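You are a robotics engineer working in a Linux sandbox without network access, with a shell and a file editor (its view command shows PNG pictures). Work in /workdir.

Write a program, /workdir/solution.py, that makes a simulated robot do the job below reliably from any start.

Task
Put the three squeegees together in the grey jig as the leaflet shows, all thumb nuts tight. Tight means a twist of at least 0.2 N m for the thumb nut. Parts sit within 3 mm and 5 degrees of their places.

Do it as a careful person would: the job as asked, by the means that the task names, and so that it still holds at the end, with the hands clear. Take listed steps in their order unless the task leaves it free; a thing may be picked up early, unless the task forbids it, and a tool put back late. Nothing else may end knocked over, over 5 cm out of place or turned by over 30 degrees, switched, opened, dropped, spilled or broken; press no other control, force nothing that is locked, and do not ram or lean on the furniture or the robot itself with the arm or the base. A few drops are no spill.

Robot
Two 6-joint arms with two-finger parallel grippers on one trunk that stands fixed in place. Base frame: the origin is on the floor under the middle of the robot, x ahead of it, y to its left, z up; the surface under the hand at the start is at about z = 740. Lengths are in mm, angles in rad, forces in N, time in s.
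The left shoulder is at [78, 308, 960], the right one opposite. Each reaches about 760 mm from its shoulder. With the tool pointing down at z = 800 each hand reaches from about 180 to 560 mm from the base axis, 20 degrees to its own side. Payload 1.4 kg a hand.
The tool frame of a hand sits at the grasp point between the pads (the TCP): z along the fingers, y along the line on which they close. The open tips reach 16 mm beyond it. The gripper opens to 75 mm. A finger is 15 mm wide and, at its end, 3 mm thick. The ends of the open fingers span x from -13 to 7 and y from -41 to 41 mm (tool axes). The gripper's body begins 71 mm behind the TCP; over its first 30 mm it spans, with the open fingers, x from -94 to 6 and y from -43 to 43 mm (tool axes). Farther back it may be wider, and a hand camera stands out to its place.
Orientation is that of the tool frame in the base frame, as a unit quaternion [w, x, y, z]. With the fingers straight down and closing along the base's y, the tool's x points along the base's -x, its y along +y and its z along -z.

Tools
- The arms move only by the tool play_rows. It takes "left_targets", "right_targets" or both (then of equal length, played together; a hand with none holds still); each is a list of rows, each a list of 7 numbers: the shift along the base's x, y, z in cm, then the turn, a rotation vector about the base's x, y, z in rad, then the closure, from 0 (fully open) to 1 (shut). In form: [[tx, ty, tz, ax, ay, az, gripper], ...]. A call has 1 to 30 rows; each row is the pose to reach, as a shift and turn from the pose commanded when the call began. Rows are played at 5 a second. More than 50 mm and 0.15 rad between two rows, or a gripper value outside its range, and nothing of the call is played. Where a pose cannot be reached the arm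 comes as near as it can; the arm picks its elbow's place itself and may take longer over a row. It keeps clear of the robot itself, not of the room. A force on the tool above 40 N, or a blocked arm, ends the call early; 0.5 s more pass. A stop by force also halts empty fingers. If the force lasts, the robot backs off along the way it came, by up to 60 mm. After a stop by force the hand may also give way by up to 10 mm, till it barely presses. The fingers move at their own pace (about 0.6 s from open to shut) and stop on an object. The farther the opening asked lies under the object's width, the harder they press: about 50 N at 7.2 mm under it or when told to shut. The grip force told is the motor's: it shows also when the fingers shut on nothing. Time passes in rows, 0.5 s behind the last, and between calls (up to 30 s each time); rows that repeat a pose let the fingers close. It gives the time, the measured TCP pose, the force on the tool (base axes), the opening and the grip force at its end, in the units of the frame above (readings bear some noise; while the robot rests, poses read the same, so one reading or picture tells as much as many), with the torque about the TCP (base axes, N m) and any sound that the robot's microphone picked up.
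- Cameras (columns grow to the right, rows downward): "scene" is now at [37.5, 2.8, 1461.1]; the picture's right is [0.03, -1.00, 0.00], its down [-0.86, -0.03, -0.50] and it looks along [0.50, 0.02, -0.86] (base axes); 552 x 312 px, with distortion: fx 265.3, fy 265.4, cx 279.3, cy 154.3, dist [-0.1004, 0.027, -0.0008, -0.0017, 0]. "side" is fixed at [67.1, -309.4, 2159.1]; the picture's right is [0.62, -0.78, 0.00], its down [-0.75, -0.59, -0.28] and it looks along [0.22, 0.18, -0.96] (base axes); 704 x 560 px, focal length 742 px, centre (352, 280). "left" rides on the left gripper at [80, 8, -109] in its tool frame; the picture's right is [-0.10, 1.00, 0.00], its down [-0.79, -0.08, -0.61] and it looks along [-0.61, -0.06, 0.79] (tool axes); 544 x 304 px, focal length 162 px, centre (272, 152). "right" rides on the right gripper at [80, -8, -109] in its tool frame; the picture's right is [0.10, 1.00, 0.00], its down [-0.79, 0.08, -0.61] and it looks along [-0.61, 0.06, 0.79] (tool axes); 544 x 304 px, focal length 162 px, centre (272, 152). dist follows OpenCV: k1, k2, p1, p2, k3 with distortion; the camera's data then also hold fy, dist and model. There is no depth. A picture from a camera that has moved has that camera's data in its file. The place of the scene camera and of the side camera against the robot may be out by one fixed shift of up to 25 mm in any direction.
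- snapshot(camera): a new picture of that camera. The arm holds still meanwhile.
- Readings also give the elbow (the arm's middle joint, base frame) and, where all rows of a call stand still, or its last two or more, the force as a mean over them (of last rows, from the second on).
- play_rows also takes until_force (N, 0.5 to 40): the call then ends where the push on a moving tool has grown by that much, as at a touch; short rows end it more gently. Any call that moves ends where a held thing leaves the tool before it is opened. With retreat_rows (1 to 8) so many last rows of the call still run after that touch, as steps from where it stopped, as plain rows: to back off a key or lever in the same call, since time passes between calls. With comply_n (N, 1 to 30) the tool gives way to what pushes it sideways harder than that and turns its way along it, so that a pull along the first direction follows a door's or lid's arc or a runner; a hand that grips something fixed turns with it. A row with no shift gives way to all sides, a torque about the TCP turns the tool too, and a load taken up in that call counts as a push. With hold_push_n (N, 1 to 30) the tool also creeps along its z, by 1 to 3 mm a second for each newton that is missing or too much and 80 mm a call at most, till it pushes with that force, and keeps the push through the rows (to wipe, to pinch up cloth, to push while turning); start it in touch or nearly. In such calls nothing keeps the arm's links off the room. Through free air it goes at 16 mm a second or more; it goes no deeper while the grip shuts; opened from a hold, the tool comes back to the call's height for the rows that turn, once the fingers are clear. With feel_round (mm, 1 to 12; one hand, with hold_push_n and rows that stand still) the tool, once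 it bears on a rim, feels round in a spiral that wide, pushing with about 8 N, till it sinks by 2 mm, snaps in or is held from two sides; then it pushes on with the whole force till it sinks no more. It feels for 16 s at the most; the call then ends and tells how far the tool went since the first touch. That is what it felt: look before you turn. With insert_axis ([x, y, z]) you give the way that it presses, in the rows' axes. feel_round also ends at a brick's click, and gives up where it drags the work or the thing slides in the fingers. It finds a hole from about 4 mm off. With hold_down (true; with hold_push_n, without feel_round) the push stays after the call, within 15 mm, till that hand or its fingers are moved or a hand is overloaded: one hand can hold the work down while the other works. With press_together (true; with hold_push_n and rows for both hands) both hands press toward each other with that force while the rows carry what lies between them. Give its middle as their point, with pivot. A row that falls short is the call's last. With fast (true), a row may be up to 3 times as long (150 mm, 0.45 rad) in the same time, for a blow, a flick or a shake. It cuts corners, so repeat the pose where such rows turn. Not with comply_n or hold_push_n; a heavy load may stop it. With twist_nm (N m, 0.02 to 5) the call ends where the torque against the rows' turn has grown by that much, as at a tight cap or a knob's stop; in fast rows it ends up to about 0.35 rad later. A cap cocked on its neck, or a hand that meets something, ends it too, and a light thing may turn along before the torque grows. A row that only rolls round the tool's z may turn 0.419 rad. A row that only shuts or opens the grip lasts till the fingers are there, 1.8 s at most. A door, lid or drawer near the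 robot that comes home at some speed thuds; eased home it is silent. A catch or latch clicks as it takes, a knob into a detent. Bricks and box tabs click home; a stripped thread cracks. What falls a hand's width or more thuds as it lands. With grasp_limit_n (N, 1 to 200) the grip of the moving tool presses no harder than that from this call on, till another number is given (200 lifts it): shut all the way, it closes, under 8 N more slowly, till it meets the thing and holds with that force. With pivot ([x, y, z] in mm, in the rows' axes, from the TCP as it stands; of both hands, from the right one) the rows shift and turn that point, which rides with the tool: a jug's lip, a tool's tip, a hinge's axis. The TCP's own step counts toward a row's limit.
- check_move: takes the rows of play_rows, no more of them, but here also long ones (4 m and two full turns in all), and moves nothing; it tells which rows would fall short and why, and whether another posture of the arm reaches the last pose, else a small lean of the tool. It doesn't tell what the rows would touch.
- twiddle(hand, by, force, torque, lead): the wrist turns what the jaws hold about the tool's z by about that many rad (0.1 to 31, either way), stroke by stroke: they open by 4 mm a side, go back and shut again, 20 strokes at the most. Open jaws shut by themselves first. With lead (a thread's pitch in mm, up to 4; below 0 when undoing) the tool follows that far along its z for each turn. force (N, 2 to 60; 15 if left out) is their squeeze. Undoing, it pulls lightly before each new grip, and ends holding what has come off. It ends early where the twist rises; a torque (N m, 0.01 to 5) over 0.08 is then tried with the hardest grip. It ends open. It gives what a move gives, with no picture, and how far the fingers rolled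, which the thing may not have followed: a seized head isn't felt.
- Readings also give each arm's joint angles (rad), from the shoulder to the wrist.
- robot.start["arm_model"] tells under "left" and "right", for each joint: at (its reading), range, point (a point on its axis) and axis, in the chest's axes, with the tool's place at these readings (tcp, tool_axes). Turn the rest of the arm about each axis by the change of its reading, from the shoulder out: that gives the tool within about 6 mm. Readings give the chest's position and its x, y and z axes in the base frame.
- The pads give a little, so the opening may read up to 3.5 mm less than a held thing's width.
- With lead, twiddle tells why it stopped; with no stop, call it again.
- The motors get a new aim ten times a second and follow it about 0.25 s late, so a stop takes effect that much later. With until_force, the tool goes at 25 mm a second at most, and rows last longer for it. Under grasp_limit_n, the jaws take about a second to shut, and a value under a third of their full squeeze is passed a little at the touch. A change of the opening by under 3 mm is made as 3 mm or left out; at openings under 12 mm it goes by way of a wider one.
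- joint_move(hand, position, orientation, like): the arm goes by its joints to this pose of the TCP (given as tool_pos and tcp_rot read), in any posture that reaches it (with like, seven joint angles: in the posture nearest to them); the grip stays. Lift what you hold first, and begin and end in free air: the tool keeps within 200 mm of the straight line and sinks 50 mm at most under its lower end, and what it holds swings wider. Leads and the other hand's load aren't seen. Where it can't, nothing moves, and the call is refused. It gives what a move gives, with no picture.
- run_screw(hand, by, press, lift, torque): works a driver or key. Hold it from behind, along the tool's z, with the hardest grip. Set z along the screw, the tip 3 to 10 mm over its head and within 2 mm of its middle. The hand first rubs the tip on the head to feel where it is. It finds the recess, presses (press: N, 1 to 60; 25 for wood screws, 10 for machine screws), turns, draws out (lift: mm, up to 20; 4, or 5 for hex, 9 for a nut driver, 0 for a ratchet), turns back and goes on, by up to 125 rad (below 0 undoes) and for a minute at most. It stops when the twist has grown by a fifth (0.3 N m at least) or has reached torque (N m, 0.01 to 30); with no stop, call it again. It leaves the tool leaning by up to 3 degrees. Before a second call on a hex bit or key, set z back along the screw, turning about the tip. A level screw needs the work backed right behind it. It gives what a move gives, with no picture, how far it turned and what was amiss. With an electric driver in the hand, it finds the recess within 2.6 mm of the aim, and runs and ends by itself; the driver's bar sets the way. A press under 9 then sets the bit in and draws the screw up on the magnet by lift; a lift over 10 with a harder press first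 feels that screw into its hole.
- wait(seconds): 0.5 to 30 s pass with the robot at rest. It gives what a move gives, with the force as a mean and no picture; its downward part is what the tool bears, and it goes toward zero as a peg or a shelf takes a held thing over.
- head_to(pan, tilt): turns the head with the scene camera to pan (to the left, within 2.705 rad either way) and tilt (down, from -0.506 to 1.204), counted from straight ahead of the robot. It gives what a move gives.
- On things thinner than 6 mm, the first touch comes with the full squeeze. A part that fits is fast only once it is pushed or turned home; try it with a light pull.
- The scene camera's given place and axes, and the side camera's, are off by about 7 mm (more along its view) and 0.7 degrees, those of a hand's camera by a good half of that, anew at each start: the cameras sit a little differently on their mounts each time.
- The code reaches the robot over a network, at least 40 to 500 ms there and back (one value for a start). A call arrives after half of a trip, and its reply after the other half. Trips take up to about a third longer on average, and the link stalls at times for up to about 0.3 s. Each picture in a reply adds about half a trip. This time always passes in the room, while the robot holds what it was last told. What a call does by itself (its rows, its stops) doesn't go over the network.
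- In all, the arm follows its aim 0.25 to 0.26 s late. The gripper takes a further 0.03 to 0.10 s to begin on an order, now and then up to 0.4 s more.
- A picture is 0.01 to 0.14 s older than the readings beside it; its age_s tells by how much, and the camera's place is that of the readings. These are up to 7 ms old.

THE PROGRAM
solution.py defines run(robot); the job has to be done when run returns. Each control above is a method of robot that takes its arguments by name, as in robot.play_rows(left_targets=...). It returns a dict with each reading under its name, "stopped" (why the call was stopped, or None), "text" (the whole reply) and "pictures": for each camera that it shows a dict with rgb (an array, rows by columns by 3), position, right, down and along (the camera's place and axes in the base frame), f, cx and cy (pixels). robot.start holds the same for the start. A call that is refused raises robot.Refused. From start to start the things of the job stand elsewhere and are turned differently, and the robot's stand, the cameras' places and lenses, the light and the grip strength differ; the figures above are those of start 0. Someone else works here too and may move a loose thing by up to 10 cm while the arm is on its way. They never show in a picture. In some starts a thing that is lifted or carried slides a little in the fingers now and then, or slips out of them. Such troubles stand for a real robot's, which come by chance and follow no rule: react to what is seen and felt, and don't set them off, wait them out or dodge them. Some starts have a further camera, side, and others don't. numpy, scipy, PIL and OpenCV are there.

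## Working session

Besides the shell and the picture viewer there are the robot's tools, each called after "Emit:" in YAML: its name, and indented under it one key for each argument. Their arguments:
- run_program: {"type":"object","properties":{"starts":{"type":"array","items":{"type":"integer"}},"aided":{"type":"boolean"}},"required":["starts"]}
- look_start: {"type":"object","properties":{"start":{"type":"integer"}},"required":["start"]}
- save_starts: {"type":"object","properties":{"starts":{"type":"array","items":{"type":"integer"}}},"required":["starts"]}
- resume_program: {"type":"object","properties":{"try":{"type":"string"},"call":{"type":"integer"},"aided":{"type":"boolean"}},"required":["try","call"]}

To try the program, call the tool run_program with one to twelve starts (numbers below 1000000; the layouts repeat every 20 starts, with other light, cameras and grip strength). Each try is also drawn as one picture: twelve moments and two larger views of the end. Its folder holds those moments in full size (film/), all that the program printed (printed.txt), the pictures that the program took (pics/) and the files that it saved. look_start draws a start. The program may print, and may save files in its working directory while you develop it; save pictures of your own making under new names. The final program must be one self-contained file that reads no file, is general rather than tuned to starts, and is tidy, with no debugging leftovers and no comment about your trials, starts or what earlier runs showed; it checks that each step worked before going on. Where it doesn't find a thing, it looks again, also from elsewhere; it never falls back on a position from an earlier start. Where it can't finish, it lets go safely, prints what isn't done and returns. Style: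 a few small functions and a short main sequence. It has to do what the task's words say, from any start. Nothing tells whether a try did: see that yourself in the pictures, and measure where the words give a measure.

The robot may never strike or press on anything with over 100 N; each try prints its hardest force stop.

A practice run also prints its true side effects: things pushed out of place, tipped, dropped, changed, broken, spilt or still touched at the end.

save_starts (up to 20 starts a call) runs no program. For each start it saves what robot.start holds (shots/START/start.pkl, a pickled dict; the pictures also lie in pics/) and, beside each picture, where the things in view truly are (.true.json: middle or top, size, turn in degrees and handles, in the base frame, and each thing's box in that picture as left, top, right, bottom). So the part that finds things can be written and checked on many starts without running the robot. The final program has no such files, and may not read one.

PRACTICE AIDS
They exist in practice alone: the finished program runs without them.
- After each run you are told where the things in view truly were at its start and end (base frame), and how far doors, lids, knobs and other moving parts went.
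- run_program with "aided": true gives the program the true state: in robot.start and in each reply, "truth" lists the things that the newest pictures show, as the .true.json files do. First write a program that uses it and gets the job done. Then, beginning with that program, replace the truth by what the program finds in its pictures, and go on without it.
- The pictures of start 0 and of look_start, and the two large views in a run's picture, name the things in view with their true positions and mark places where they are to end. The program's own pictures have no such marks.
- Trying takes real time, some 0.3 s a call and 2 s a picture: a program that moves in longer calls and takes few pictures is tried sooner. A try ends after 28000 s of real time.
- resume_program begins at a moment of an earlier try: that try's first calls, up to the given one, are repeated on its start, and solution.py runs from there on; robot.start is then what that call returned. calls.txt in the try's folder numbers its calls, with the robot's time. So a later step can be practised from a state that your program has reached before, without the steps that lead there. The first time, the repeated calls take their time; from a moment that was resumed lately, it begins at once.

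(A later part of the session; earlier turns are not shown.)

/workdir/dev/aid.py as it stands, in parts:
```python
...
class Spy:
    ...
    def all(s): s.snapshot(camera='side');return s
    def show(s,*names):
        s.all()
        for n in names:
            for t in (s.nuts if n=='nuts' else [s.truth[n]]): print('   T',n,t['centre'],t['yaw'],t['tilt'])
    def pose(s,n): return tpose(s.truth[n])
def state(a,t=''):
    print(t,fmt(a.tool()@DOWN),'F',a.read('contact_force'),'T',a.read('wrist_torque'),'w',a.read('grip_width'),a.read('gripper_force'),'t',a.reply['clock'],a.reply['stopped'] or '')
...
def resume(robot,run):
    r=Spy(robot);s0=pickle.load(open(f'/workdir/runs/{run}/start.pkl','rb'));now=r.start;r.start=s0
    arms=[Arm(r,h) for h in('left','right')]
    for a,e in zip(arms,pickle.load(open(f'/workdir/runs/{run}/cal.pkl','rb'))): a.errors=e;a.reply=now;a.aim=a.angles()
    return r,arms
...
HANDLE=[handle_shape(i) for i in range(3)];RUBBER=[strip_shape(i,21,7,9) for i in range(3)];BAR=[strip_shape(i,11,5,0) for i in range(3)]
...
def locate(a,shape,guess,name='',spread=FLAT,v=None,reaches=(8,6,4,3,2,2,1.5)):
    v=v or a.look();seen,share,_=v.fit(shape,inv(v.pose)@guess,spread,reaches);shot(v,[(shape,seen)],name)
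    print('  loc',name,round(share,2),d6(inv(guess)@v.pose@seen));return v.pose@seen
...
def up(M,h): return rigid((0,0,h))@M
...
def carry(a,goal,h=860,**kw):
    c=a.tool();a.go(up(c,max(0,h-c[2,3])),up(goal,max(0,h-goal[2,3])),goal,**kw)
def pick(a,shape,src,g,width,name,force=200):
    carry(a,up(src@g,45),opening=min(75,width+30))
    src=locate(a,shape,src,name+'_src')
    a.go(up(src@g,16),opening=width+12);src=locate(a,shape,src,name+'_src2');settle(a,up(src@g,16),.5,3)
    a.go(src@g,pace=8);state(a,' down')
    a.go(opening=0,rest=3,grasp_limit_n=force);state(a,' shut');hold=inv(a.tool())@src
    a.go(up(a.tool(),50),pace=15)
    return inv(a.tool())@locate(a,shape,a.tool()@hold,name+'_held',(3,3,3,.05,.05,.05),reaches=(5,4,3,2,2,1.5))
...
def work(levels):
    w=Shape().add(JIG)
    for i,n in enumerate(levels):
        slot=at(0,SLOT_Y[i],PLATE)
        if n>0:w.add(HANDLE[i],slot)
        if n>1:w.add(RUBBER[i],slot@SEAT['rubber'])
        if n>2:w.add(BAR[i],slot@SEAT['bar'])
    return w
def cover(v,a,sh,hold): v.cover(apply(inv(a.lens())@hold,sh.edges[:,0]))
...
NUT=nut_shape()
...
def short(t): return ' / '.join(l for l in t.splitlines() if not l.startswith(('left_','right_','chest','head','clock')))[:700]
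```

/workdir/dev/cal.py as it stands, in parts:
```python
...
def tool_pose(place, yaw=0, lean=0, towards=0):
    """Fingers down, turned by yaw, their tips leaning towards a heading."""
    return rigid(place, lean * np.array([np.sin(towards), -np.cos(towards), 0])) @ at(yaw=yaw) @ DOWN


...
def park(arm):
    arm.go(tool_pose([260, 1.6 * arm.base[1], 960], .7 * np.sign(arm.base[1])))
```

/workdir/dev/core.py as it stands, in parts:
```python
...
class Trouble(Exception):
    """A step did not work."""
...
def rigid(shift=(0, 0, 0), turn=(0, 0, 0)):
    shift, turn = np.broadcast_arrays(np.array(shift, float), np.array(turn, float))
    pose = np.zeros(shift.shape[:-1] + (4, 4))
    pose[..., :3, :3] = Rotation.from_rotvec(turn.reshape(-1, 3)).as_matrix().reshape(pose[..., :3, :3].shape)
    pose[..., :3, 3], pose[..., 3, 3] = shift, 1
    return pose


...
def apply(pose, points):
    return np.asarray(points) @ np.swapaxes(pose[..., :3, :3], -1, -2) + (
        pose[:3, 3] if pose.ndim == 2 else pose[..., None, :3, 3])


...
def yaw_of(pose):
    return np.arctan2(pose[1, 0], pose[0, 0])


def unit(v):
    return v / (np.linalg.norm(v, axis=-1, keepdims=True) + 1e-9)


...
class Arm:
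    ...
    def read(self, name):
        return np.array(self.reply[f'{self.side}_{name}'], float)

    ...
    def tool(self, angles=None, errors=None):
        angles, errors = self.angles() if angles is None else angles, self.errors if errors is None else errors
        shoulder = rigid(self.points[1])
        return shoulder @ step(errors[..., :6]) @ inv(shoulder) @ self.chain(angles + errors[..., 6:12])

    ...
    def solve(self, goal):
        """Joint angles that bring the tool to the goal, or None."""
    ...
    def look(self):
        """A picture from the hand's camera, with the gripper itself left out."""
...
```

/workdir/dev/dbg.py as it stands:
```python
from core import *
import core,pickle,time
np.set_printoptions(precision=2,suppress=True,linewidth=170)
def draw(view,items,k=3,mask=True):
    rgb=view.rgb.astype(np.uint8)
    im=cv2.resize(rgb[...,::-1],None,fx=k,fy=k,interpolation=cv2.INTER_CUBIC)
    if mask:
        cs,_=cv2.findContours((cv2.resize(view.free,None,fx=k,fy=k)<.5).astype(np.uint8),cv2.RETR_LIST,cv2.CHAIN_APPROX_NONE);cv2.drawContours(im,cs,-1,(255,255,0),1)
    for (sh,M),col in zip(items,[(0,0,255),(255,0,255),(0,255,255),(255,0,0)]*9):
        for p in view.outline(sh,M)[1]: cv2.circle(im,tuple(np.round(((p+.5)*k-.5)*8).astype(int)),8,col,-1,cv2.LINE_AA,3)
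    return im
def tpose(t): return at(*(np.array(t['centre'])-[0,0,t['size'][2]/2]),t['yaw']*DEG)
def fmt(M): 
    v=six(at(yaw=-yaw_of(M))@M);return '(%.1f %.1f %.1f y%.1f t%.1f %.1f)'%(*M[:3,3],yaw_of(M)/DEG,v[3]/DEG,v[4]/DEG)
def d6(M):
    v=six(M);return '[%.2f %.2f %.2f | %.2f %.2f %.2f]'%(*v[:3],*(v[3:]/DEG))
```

Emit:
resume_program:
  try: "016_start1"
  call: 286
  aided: true

```text
start 1: the program ran to its end; ended at 694 s after 22 calls; force stops 0; side effects: sq nut long2 is still touched; sq bar short is still touched; picture: runs/017_start1/film.png
truly, at the start (base frame, mm): squeegee jig middle [450.0, 50.0, 752.0], turned -90.0 degrees; long squeegee handle middle [576.0, 360.0, 766.0], turned -95.0 degrees; orange squeegee rubber middle [587.0, -223.0, 760.0], turned -87.0 degrees; long clamp bar middle [384.0, -235.0, 759.0], turned -87.0 degrees; medium squeegee handle middle [489.0, 367.0, 766.0], turned -95.0 degrees; green squeegee rubber middle [519.0, -227.0, 760.0], turned -87.0 degrees; medium clamp bar middle [334.0, -238.0, 759.0], turned -87.0 degrees; short squeegee handle middle [402.0, 375.0, 766.0], turned -95.0 degrees; blue squeegee rubber middle [451.0, -231.0, 760.0], turned -87.0 degrees; short clamp bar middle [284.0, -241.0, 759.0], turned -87.0 degrees; thumb nut middle [367.0, 484.0, 757.0], turned 55.0 degrees; thumb nut middle [332.0, 377.0, 757.0], turned -73.0 degrees; thumb nut middle [495.0, 478.0, 757.0], turned -47.0 degrees; thumb nut middle [293.0, 330.0, 757.0], turned 109.0 degrees; thumb nut middle [396.0, 257.0, 757.0], turned 120.0 degrees; thumb nut middle [347.0, 246.0, 752.0], turned 173.0 degrees
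truly, at the end (base frame, mm): squeegee jig middle [450.0, 50.0, 752.0], turned -90.0 degrees; long squeegee handle middle [576.0, 360.0, 766.0], turned -95.0 degrees; orange squeegee rubber middle [587.0, -223.0, 760.0], turned -87.0 degrees; long clamp bar middle [384.0, -235.0, 759.0], turned -87.0 degrees; medium squeegee handle middle [456.0, 49.0, 773.0], turned -90.0 degrees; green squeegee rubber middle [431.0, 49.0, 768.0], turned -90.0 degrees; medium clamp bar middle [440.0, 49.0, 774.0], turned -90.0 degrees; short squeegee handle middle [360.0, 51.0, 776.0], turned -91.0 degrees; blue squeegee rubber middle [337.0, 51.0, 771.0], turned -91.0 degrees; short clamp bar middle [345.0, 50.0, 777.0], turned -92.0 degrees; thumb nut middle [367.0, 484.0, 757.0], turned 55.0 degrees; thumb nut middle [345.0, 81.0, 786.0], turned -36.0 degrees; thumb nut middle [495.0, 478.0, 757.0], turned -47.0 degrees; thumb nut middle [293.0, 330.0, 757.0], turned 109.0 degrees; thumb nut middle [396.0, 257.0, 757.0], turned 120.0 degrees; thumb nut middle [347.0, 246.0, 752.0], turned 173.0 degrees
  NUT [([345.0, 80.0, 791.0], -41.0, 0)] [450.0, 50.0, 752.0] -90.0 [360.0, 50.0, 773.0]
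 (345.0 80.8 801.5 y-0.1 t-0.1 -0.1) F [-0.1  0.1  4.5] T [-0.11  0.    0.04] w 24.3 54.2 t 409.2 
fingers rolled: 6.283 / strokes: 4
 (345.8 81.2 797.1 y1.4 t-0.0 -0.6) F [ 0.7 -1.1 -0.6] T [0.01 0.03 0.  ] w 39.0 0.0 t 439.0 
  NUT [([345.0, 80.0, 790.0], -40.0, 0)] [450.0, 50.0, 752.0] -90.0 [360.0, 50.0, 773.0]
fingers rolled: 6.283 / strokes: 4
 (345.7 80.3 793.2 y2.1 t-0.2 -0.5) F [-0.9  0.4 -0.1] T [-0.02  0.04  0.02] w 39.0 0.1 t 470.6 
  NUT [([345.0, 80.0, 789.0], -39.0, 0)] [450.0, 50.0, 752.0] -90.0 [360.0, 50.0, 773.0]
fingers rolled: 6.283 / strokes: 4
 (351.4 80.9 792.9 y4.0 t-1.6 -1.2) F [ 0.2 -1.   0.3] T [-0.02  0.03 -0.02] w 59.1 0.1 t 511.0 
  NUT [([345.0, 81.0, 788.0], -36.0, 0)] [450.0, 50.0, 752.0] -90.0 [360.0, 50.0, 773.0]
fingers rolled: 6.283 / strokes: 4
 (347.7 77.7 792.3 y4.7 t-1.7 -1.4) F [-0.4 -0.6 -0.6] T [-0.02 -0.02  0.01] w 74.9 0.0 t 568.0 
  NUT [([345.0, 81.0, 787.0], -37.0, 0)] [450.0, 50.0, 752.0] -90.0 [360.0, 51.0, 773.0]
fingers rolled: 6.283 / strokes: 4
 (346.4 79.3 792.6 y6.6 t-1.5 -1.4) F [-0.3 -1.2  0.4] T [-0.02  0.   -0.01] w 74.7 0.0 t 624.5 
  NUT [([345.0, 81.0, 786.0], -36.0, 0)] [450.0, 50.0, 752.0] -90.0 [360.0, 50.0, 773.0]
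fingers rolled: 6.283 / strokes: 4
 (342.7 83.0 792.0 y7.8 t-1.2 -1.0) F [-0.2  0.8  1. ] T [-0.01  0.    0.  ] w 75.0 0.0 t 681.4 
  NUT [([345.0, 80.0, 785.0], -36.0, 0)] [450.0, 50.0, 752.0] -90.0 [360.0, 50.0, 773.0]
fingers rolled: 0.0 / strokes: 0 / stopped: the jaws are shut, and hold nothing
 (342.0 83.9 792.0 y7.7 t-1.1 -0.9) F [-0.8  0.1  2.3] T [ 0.04  0.   -0.07] w 32.7 9.8 t 692.2 the jaws are shut, and hold nothing
  NUT [([345.0, 81.0, 786.0], -36.0, 3)] [450.0, 50.0, 752.0] -90.0 [360.0, 51.0, 776.0]
```

```bash
cd /workdir; cat >> dev/aid.py <<'E'
def sweep(a,S):
    """longest run of reachable yaws"""
    off=S[:2,3]-a.base;mid=np.arctan2(off[1],off[0]);ys=mid+np.arange(-130,131,10)*DEG
    ok=[a.solve(at(*S[:3,3],y)@DOWN) is not None for y in ys];best=(0,0);s=None
    for k,o in enumerate(ok+[False]):
        if o and s is None:s=k
        if not o and s is not None:
            if k-s>best[1]-best[0]:best=(s,k)
            s=None
    return ys[best[0]:best[1]][::-1]
E
cat > solution.py <<'E'
import sys;sys.path.insert(0,'/workdir/dev')
from aid import *
def run(robot):
    r,(L,R)=resume(robot,'009_start1');L.closure=1
    hold,H=pickle.load(open('/workdir/runs/016_start1/h.pkl','rb'))
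    def nut(): r.all();print('  NUT',[(t['centre'],t['yaw'],t['tilt']) for t in r.nuts if t['centre'][2]>770],r.truth['jig']['centre'],r.truth['jig']['yaw'],r.truth['short handle']['centre'])
    def st(t):print(t,(inv(S)@L.tool())[:3,3],'yaw %.0f'%(yaw_of(L.tool()@DOWN)/DEG),L.read('contact_force'),L.read('wrist_torque'),L.read('grip_width'),L.reply['clock'],(L.reply['stopped'] or '')[:60],L.reply.get('sound',''))
    S=H@at(-30+.6,STUD_Y+.4,20+5+TIP);ys=sweep(L,S);print(ys[[0,-1]]/DEG)
    P=lambda y,z:at(*(S[:3,3]+[0,0,z]),y)@DOWN
    z=(inv(S)@L.tool())[2,3]-1.5
    L.go(*[P(y,z) for y in ys[ys<0]]);st('first');z=6
    for k in range(16):
        L.go(opening=38,rest=2);L.go(*[P(y,z) for y in ys[::-1][1:]]);L.go(opening=0,rest=1);
        if k>9:st('  grip')
        why=L.go(*[P(y,z-.8*j/len(ys)) for j,y in enumerate(ys)][1:],twist_nm=.25);st('turn');z-=.6
        if why:break
    nut();print(short(L.reply['text']))
    for k in range(14):
        y=yaw_of(L.tool()@DOWN) if k==0 else y-4*DEG
        if y<ys[-1]:break
        L.go(P(y,z),rest=2);st('more')
        if abs(L.read('wrist_torque')[2])>.6:break
    nut();L.go(opening=38,rest=2);nut()
E
```

```text
(no output)
```

Emit:
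resume_program:
  try: "016_start1"
  call: 286
  aided: true

```text
start 1: the program ran to its end; ended at 682 s after 90 calls; force stops 0; side effects: none; picture: runs/018_start1/film.png
truly, at the start (base frame, mm): squeegee jig middle [450.0, 50.0, 752.0], turned -90.0 degrees; long squeegee handle middle [576.0, 360.0, 766.0], turned -95.0 degrees; orange squeegee rubber middle [587.0, -223.0, 760.0], turned -87.0 degrees; long clamp bar middle [384.0, -235.0, 759.0], turned -87.0 degrees; medium squeegee handle middle [489.0, 367.0, 766.0], turned -95.0 degrees; green squeegee rubber middle [519.0, -227.0, 760.0], turned -87.0 degrees; medium clamp bar middle [334.0, -238.0, 759.0], turned -87.0 degrees; short squeegee handle middle [402.0, 375.0, 766.0], turned -95.0 degrees; blue squeegee rubber middle [451.0, -231.0, 760.0], turned -87.0 degrees; short clamp bar middle [284.0, -241.0, 759.0], turned -87.0 degrees; thumb nut middle [367.0, 484.0, 757.0], turned 55.0 degrees; thumb nut middle [332.0, 377.0, 757.0], turned -73.0 degrees; thumb nut middle [495.0, 478.0, 757.0], turned -47.0 degrees; thumb nut middle [293.0, 330.0, 757.0], turned 109.0 degrees; thumb nut middle [396.0, 257.0, 757.0], turned 120.0 degrees; thumb nut middle [347.0, 246.0, 752.0], turned 173.0 degrees
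truly, at the end (base frame, mm): squeegee jig middle [450.0, 50.0, 752.0], turned -90.0 degrees; long squeegee handle middle [576.0, 360.0, 766.0], turned -95.0 degrees; orange squeegee rubber middle [587.0, -223.0, 760.0], turned -87.0 degrees; long clamp bar middle [384.0, -235.0, 759.0], turned -87.0 degrees; medium squeegee handle middle [456.0, 49.0, 773.0], turned -90.0 degrees; green squeegee rubber middle [431.0, 49.0, 768.0], turned -90.0 degrees; medium clamp bar middle [440.0, 49.0, 774.0], turned -90.0 degrees; short squeegee handle middle [360.0, 50.0, 773.0], turned -91.0 degrees; blue squeegee rubber middle [337.0, 51.0, 768.0], turned -91.0 degrees; short clamp bar middle [346.0, 51.0, 774.0], turned -91.0 degrees; thumb nut middle [367.0, 484.0, 757.0], turned 55.0 degrees; thumb nut middle [345.0, 80.0, 785.0], turned -66.0 degrees; thumb nut middle [495.0, 478.0, 757.0], turned -47.0 degrees; thumb nut middle [293.0, 330.0, 757.0], turned 109.0 degrees; thumb nut middle [396.0, 257.0, 757.0], turned 120.0 degrees; thumb nut middle [347.0, 246.0, 752.0], turned 173.0 degrees
[  82.42 -157.58]
first [-1.28 -2.33  3.69] yaw -157 [-2.4 -0.8 14.3] [-0.04  0.09  0.05] 24.3 417.5  
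turn [-0.28 -0.92  2.44] yaw -157 [-0.4  0.3  1.2] [-0.14 -0.05  0.06] 24.3 445.8  
turn [-0.37 -0.92  3.33] yaw -157 [-0.8  0.8 -0.1] [-0.1  -0.06  0.06] 24.3 473.3  
turn [-0.46 -0.62  3.54] yaw -157 [-0.4  1.3  0.3] [ 0.03 -0.01  0.04] 24.3 500.7  
turn [-0.68 -0.83  2.96] yaw -157 [-1.1 -1.3  1. ] [-0.21 -0.12  0.03] 24.3 528.2  
turn [-0.46 -0.41  3.13] yaw -157 [-1.7  0.9  0.6] [-0.18 -0.03  0.05] 24.1 555.5  
turn [-0.18 -0.22  2.25] yaw -157 [-0.8 -0.1 -0.2] [-0.13 -0.11  0.03] 24.1 582.9  
turn [-0.27  0.09  2.05] yaw -157 [-1.1 -0.7  2.2] [-0.19 -0.07  0.05] 24.1 610.5  
turn [-0.59 -0.43  1.68] yaw -157 [-1.  -0.4  2.1] [-0.21 -0.11  0.03] 24.1 637.9  
turn [ 0.2  -0.89  0.77] yaw 1 [-1.7  1.6 -0.7] [ 0.05 -0.03  0.02] 24.3 657.8 stopped in row 18 (left hand): the torque grew by the amount 
  NUT [([345.0, 80.0, 785.0], -42.0, 0)] [450.0, 50.0, 752.0] -90.0 [360.0, 50.0, 773.0]
left joints allow a turn about the tool's z of: [2.793, -1.396] / stopped in row 18 (left hand): the torque grew by the amount asked; the commanded pose is now the measured one
more [-0.81 -0.09  0.62] yaw 1 [-1.   0.  -0.5] [-0.02  0.04  0.  ] 24.3 659.8  
more [ 0.01 -0.73  0.64] yaw -1 [0.5 0.6 1.3] [0.14 0.03 0.18] 24.3 661.3  
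more [ 0.04 -0.93  0.6 ] yaw -5 [-0.2  0.7  0.2] [0.1  0.03 0.25] 24.3 662.8  
more [ 0.08 -0.72  0.63] yaw -9 [-1.9  0.7 -0.4] [0.04 0.06 0.33] 24.3 664.2  
more [ 0.22 -0.72  0.68] yaw -13 [-1.3 -0.6  0.7] [0.07 0.03 0.37] 24.3 665.7  
more [ 0.48 -0.51  0.73] yaw -17 [-0.1  1.  -0.7] [0.03 0.04 0.47] 24.3 667.2  
more [ 0.54 -0.41  0.8 ] yaw -21 [-0.8  1.  -0.2] [-0.04  0.01  0.46] 24.3 668.7  
more [ 0.48 -0.53  0.74] yaw -25 [ 1.6 -0.6  0.3] [0.01 0.02 0.53] 24.3 670.2  
more [ 0.56 -0.22  0.72] yaw -30 [-0.3  0.1  0.4] [0.06 0.04 0.51] 24.7 671.7  
more [0.64 0.09 0.59] yaw -35 [ 0.6 -1.2  0.9] [0.03 0.01 0.37] 24.9 673.2  
more [0.92 0.08 0.56] yaw -39 [-0.6  0.4  0.6] [ 0.01 -0.02  0.3 ] 24.9 674.6  
more [0.59 0.16 0.63] yaw -44 [ 0.5 -1.   1.6] [ 0.05 -0.01  0.21] 24.5 676.1  
more [0.68 0.14 0.59] yaw -48 [-0.3 -0.5  0.1] [ 0.02 -0.02  0.12] 24.3 677.6  
more [ 1.04 -0.42  0.46] yaw -51 [-0.4  0.4  0.2] [-0.06  0.01  0.28] 24.1 679.1  
  NUT [([345.0, 80.0, 785.0], -66.0, 0)] [450.0, 50.0, 752.0] -90.0 [360.0, 50.0, 773.0]
  NUT [([345.0, 80.0, 785.0], -66.0, 0)] [450.0, 50.0, 752.0] -90.0 [360.0, 50.0, 773.0]
```

```bash
cd /workdir; cat >> dev/aid.py <<'E'
def shove(a,p0,p1):
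    p0,p1=np.array(p0,float),np.array(p1,float);hd=np.arctan2(*(p1-p0)[1::-1]);rad=np.arctan2(*(p0[:2]-a.base)[::-1])
    for lean in range(0,41,5):
        for flip in(-90,90):
            P=[tool_pose(p,hd+flip*DEG,lean*DEG,rad)@rigid((0,0,-TIP)) for p in np.linspace(p0,p1,7)]
            if all(a.solve(p) is not None for p in P+[up(P[0],40),up(P[-1],40)]):
                print('shove lean',lean,flip);carry(a,up(P[0],40),opening=0);a.go(P[0],pace=8);state(a,' dn')
                for p in P[1:]: a.go(p,pace=6);print('   ',(a.tool()[:3,3]-p[:3,3]),a.read('contact_force'),a.reply['stopped'] or '')
                a.go(rigid(unit(p0-p1)*8)@P[-1]);a.go(up(a.tool(),40));return
    raise Trouble('no shove')
E
cat > solution.py <<'E'
import sys;sys.path.insert(0,'/workdir/dev')
from aid import *
def run(robot):
    r,(L,R)=resume(robot,'009_start1')
    jig=r.all().pose('jig');p=apply(jig,[0,-90+28+10,PLATE+4]);shove(L,p,p+[-90,0,0]);r.show('jig','short handle')
    jig=r.pose('jig');p=apply(jig,[0,-150-10,5]);shove(L,p,p+[90,0,0]);r.show('jig','short handle')
    jig=r.pose('jig');p=apply(jig,[0,-90+28+10,PLATE+4]);shove(L,p,p+[-70,0,0]);r.show('jig','short handle')
    i=2;n='long handle';jig=r.pose('jig');slot=at(0,SLOT_Y[i],PLATE);src=r.pose(n)
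    G=(at(70,-15,23,y*DEG)@DOWN@rigid(turn=(0,l*DEG,0))@rigid((0,0,-TIP)) for l in(-20,20) for y in range(0,360,15))
    g=next(g for g in G if all(L.solve(up(P@g,h)) is not None for P in(src,jig@slot) for h in(0,60)));print(d6(g))
    hold=pick(L,HANDLE[i],src,g,6,'stud');print(d6(inv(hold)@inv(g)))
    carry(L,up(jig@slot@inv(hold),45));v=L.look();hold=inv(L.tool())@locate(L,HANDLE[i],L.tool()@hold,'held',(2,2,2,.05,.05,.05),v,(4,3,2,1.5))
    cover(v,L,HANDLE[i],hold);jig=locate(L,work([1,1,0]),jig,'jig',v=v)
    L.go(up(jig@slot@inv(hold),12));L.go(up(jig@slot@inv(hold),-2),pace=3);state(L);L.go(opening=20,rest=2);L.go(up(L.tool(),40));r.show(n,'jig');park(L)
    n='orange rubber';p=apply(r.pose(n),[0,21+14,0]);shove(R,p,p+[-30,0,0]);r.show(n,'green rubber');park(R)
E
```

```text
(no output)
```

Emit:
resume_program:
  try: "009_start1"
  call: 116
  aided: true

```text
start 1: the program crashed; ended at 254 s after 55 calls; force stops 0; side effects: none; picture: runs/019_start1/film.png
truly, at the start (base frame, mm): squeegee jig middle [450.0, 50.0, 752.0], turned -90.0 degrees; long squeegee handle middle [576.0, 360.0, 766.0], turned -95.0 degrees; orange squeegee rubber middle [587.0, -223.0, 760.0], turned -87.0 degrees; long clamp bar middle [384.0, -235.0, 759.0], turned -87.0 degrees; medium squeegee handle middle [489.0, 367.0, 766.0], turned -95.0 degrees; green squeegee rubber middle [519.0, -227.0, 760.0], turned -87.0 degrees; medium clamp bar middle [334.0, -238.0, 759.0], turned -87.0 degrees; short squeegee handle middle [402.0, 375.0, 766.0], turned -95.0 degrees; blue squeegee rubber middle [451.0, -231.0, 760.0], turned -87.0 degrees; short clamp bar middle [284.0, -241.0, 759.0], turned -87.0 degrees; thumb nut middle [367.0,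 484.0, 757.0], turned 55.0 degrees; thumb nut middle [332.0, 377.0, 757.0], turned -73.0 degrees; thumb nut middle [495.0, 478.0, 757.0], turned -47.0 degrees; thumb nut middle [293.0, 330.0, 757.0], turned 109.0 degrees; thumb nut middle [396.0, 257.0, 757.0], turned 120.0 degrees; thumb nut middle [347.0, 246.0, 752.0], turned 173.0 degrees
truly, at the end (base frame, mm): squeegee jig middle [398.0, 44.0, 752.0], turned -91.0 degrees; long squeegee handle middle [496.0, 42.0, 779.0], turned -89.0 degrees; orange squeegee rubber middle [587.0, -223.0, 760.0], turned -87.0 degrees; long clamp bar middle [384.0, -235.0, 759.0], turned -87.0 degrees; medium squeegee handle middle [403.0, 44.0, 773.0], turned -91.0 degrees; green squeegee rubber middle [519.0, -227.0, 760.0], turned -87.0 degrees; medium clamp bar middle [334.0, -238.0, 759.0], turned -87.0 degrees; short squeegee handle middle [308.0, 45.0, 773.0], turned -91.0 degrees; blue squeegee rubber middle [451.0, -231.0, 760.0], turned -87.0 degrees; short clamp bar middle [284.0, -241.0, 759.0], turned -87.0 degrees; thumb nut middle [367.0, 484.0, 757.0], turned 55.0 degrees; thumb nut middle [332.0, 377.0, 757.0], turned -73.0 degrees; thumb nut middle [495.0, 478.0, 757.0], turned -47.0 degrees; thumb nut middle [293.0, 330.0, 757.0], turned 109.0 degrees; thumb nut middle [396.0, 257.0, 757.0], turned 120.0 degrees; thumb nut middle [347.0, 246.0, 752.0], turned 173.0 degrees
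-1.7   3.8] 
    [-41.66  10.35   4.81] [-13.5  -1.    5.3] 
    [-43.24  12.72   5.63] [-15.7  -1.    6.4] 
   T jig [427.0, 48.0, 752.0] -91.0 0
   T short handle [337.0, 49.0, 773.0] -91.0 0
shove lean 0 90
 dn (397.1 44.1 776.8 y-90.9 t5.7 -0.6) F [0.3 0.2 0.2] T [0. 0. 0.] w 0.0 41.9 t 210.1 
    [17.38 -3.3  -0.63] [-0.1  1.1  0.8] 
    [15.02 -3.03 -0.1 ] [ 1.3 -0.4  0.6] 
    [23.43 -3.26  1.99] [ 2.7  1.4 -0.1] 
    [33.42 -4.28  4.16] [8.8 1.4 1.8] 
    [36.15 -5.46  4.89] [9.6 3.3 1.8] 
    [27.65 -6.76  1.87] [11.9  0.4  2.5] 
   T jig [398.0, 44.0, 752.0] -91.0 0
   T short handle [308.0, 45.0, 773.0] -91.0 0
[64.53 -15.00 38.04 | 0.00 160.00 0.00]
  loc stud_src 0.84 [-1.50 2.25 5.49 | 0.31 0.42 0.09]
  loc stud_src2 0.85 [0.73 -1.62 -1.07 | 0.04 0.21 -0.03]
  settle 2 [0.92 -6.93 0.96 | 1.70 -0.11 -0.34]
 down (551.0 298.2 791.5 y-94.9 t-1.0 -19.4) F [0.  0.1 0.4] T [ 0.02  0.03 -0.03] w 18.1 0.2 t 233.7 
 shut (552.0 298.2 791.5 y-95.0 t-0.8 -19.4) F [1.  0.4 3. ] T [-0.05 -0.16  0.02] w 4.6 53.6 t 235.3 
  loc stud_held 0.6 [1.50 -1.48 5.00 | 3.98 3.57 -2.59]
[-1.50 -3.34 -4.36 | -5.04 -3.64 2.28]
  loc held 0.62 [0.21 0.14 0.32 | 1.28 0.11 -0.10]
  loc jig 0.81 [1.63 1.76 1.33 | 0.00 -0.08 0.39]
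 (486.6 -21.8 800.2 y-85.6 t-7.0 -24.3) F [ 1.6 -0.9  6.2] T [0.05 0.02 0.04] w 4.6 53.8 t 244.6 
   T long handle [496.0, 42.0, 779.0] -89.0 7
   T jig [398.0, 44.0, 752.0] -91.0 0
shove lean 10 -90
Traceback (most recent call last):
  File "solution.py", line 15, in run
    n='orange rubber';p=apply(r.pose(n),[0,21+14,0]);shove(R,p,p+[-30,0,0]);r.show(n,'green rubber');park(R)
                                                     ~~~~~^^^^^^^^^^^^^^^^^
  File "/workdir/dev/aid.py", line 116, in shove
    print('shove lean',lean,flip);carry(a,up(P[0],40),opening=0);a.go(P[0],pace=8);state(a,' dn')
                                  ~~~~~^^^^^^^^^^^^^^^^^^^^^^^^^
  File "/workdir/dev/aid.py", line 72, in carry
    c=a.tool();a.go(up(c,max(0,h-c[2,3])),up(goal,max(0,h-goal[2,3])),goal,**kw)
               ~~~~^^^^^^^^^^^^^^^^^^^^^^^^^^^^^^^^^^^^^^^^^^^^^^^^^^^^^^^^^^^^^
  File "/workdir/dev/core.py", line 327, in go
    raise Trouble(f'a place is out of the {self.side} arm\'s reach')
core.Trouble: a place is out of the right arm's reach
```

```bash
cd /workdir; head -24 runs/019_start1/printed.txt | cut -c1-150
```

```text
shove lean 0 90
 dn (397.7 49.9 777.3 y-89.7 t0.3 -0.2) F [-0.4 -0.2  0.8] T [ 0.02 -0.01  0.01] w 0.0 41.6 t 175.8 
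    [ 5.66 -1.24  0.12] [1.6 0.6 0.1] 
    [18.53 -1.63  1.14] [3.4 2.3 1.6] 
    [30.82 -2.16  4.4 ] [11.6  2.2  1.4] 
    [26.71 -4.45  2.44] [7.7 2.  0.9] 
    [21.02 -5.95  1.33] [11.6  0.1  1. ] 
    [17.33 -6.78 -0.12] [11.8  1.7  1.2] 
   T jig [391.0, 44.0, 752.0] -90.0 0
   T short handle [287.0, 44.0, 788.0] -90.0 40
shove lean 0 -90
 dn (211.4 48.0 761.4 y-88.9 t-4.9 0.6) F [-0.5  0.2 -0.2] T [ 0.01 -0.02  0.03] w 0.0 42.1 t 192.9 
    [-14.96   2.82   0.15] [-0.5  1.3  0.1] 
    [-24.38   2.4   -0.6 ] [-5.7 -0.7 -1.4] 
    [-34.68   4.46   1.07] [-10.5  -1.8   3.3] 
    [-39.38   7.76   3.4 ] [-13.7  -1.7   3.8] 
    [-41.66  10.35   4.81] [-13.5  -1.    5.3] 
    [-43.24  12.72   5.63] [-15.7  -1.    6.4] 
   T jig [427.0, 48.0, 752.0] -91.0 0
   T short handle [337.0, 49.0, 773.0] -91.0 0
shove lean 0 90
 dn (397.1 44.1 776.8 y-90.9 t5.7 -0.6) F [0.3 0.2 0.2] T [0. 0. 0.] w 0.0 41.9 t 210.1 
    [17.38 -3.3  -0.63] [-0.1  1.1  0.8] 
    [15.02 -3.03 -0.1 ] [ 1.3 -0.4  0.6] 
```

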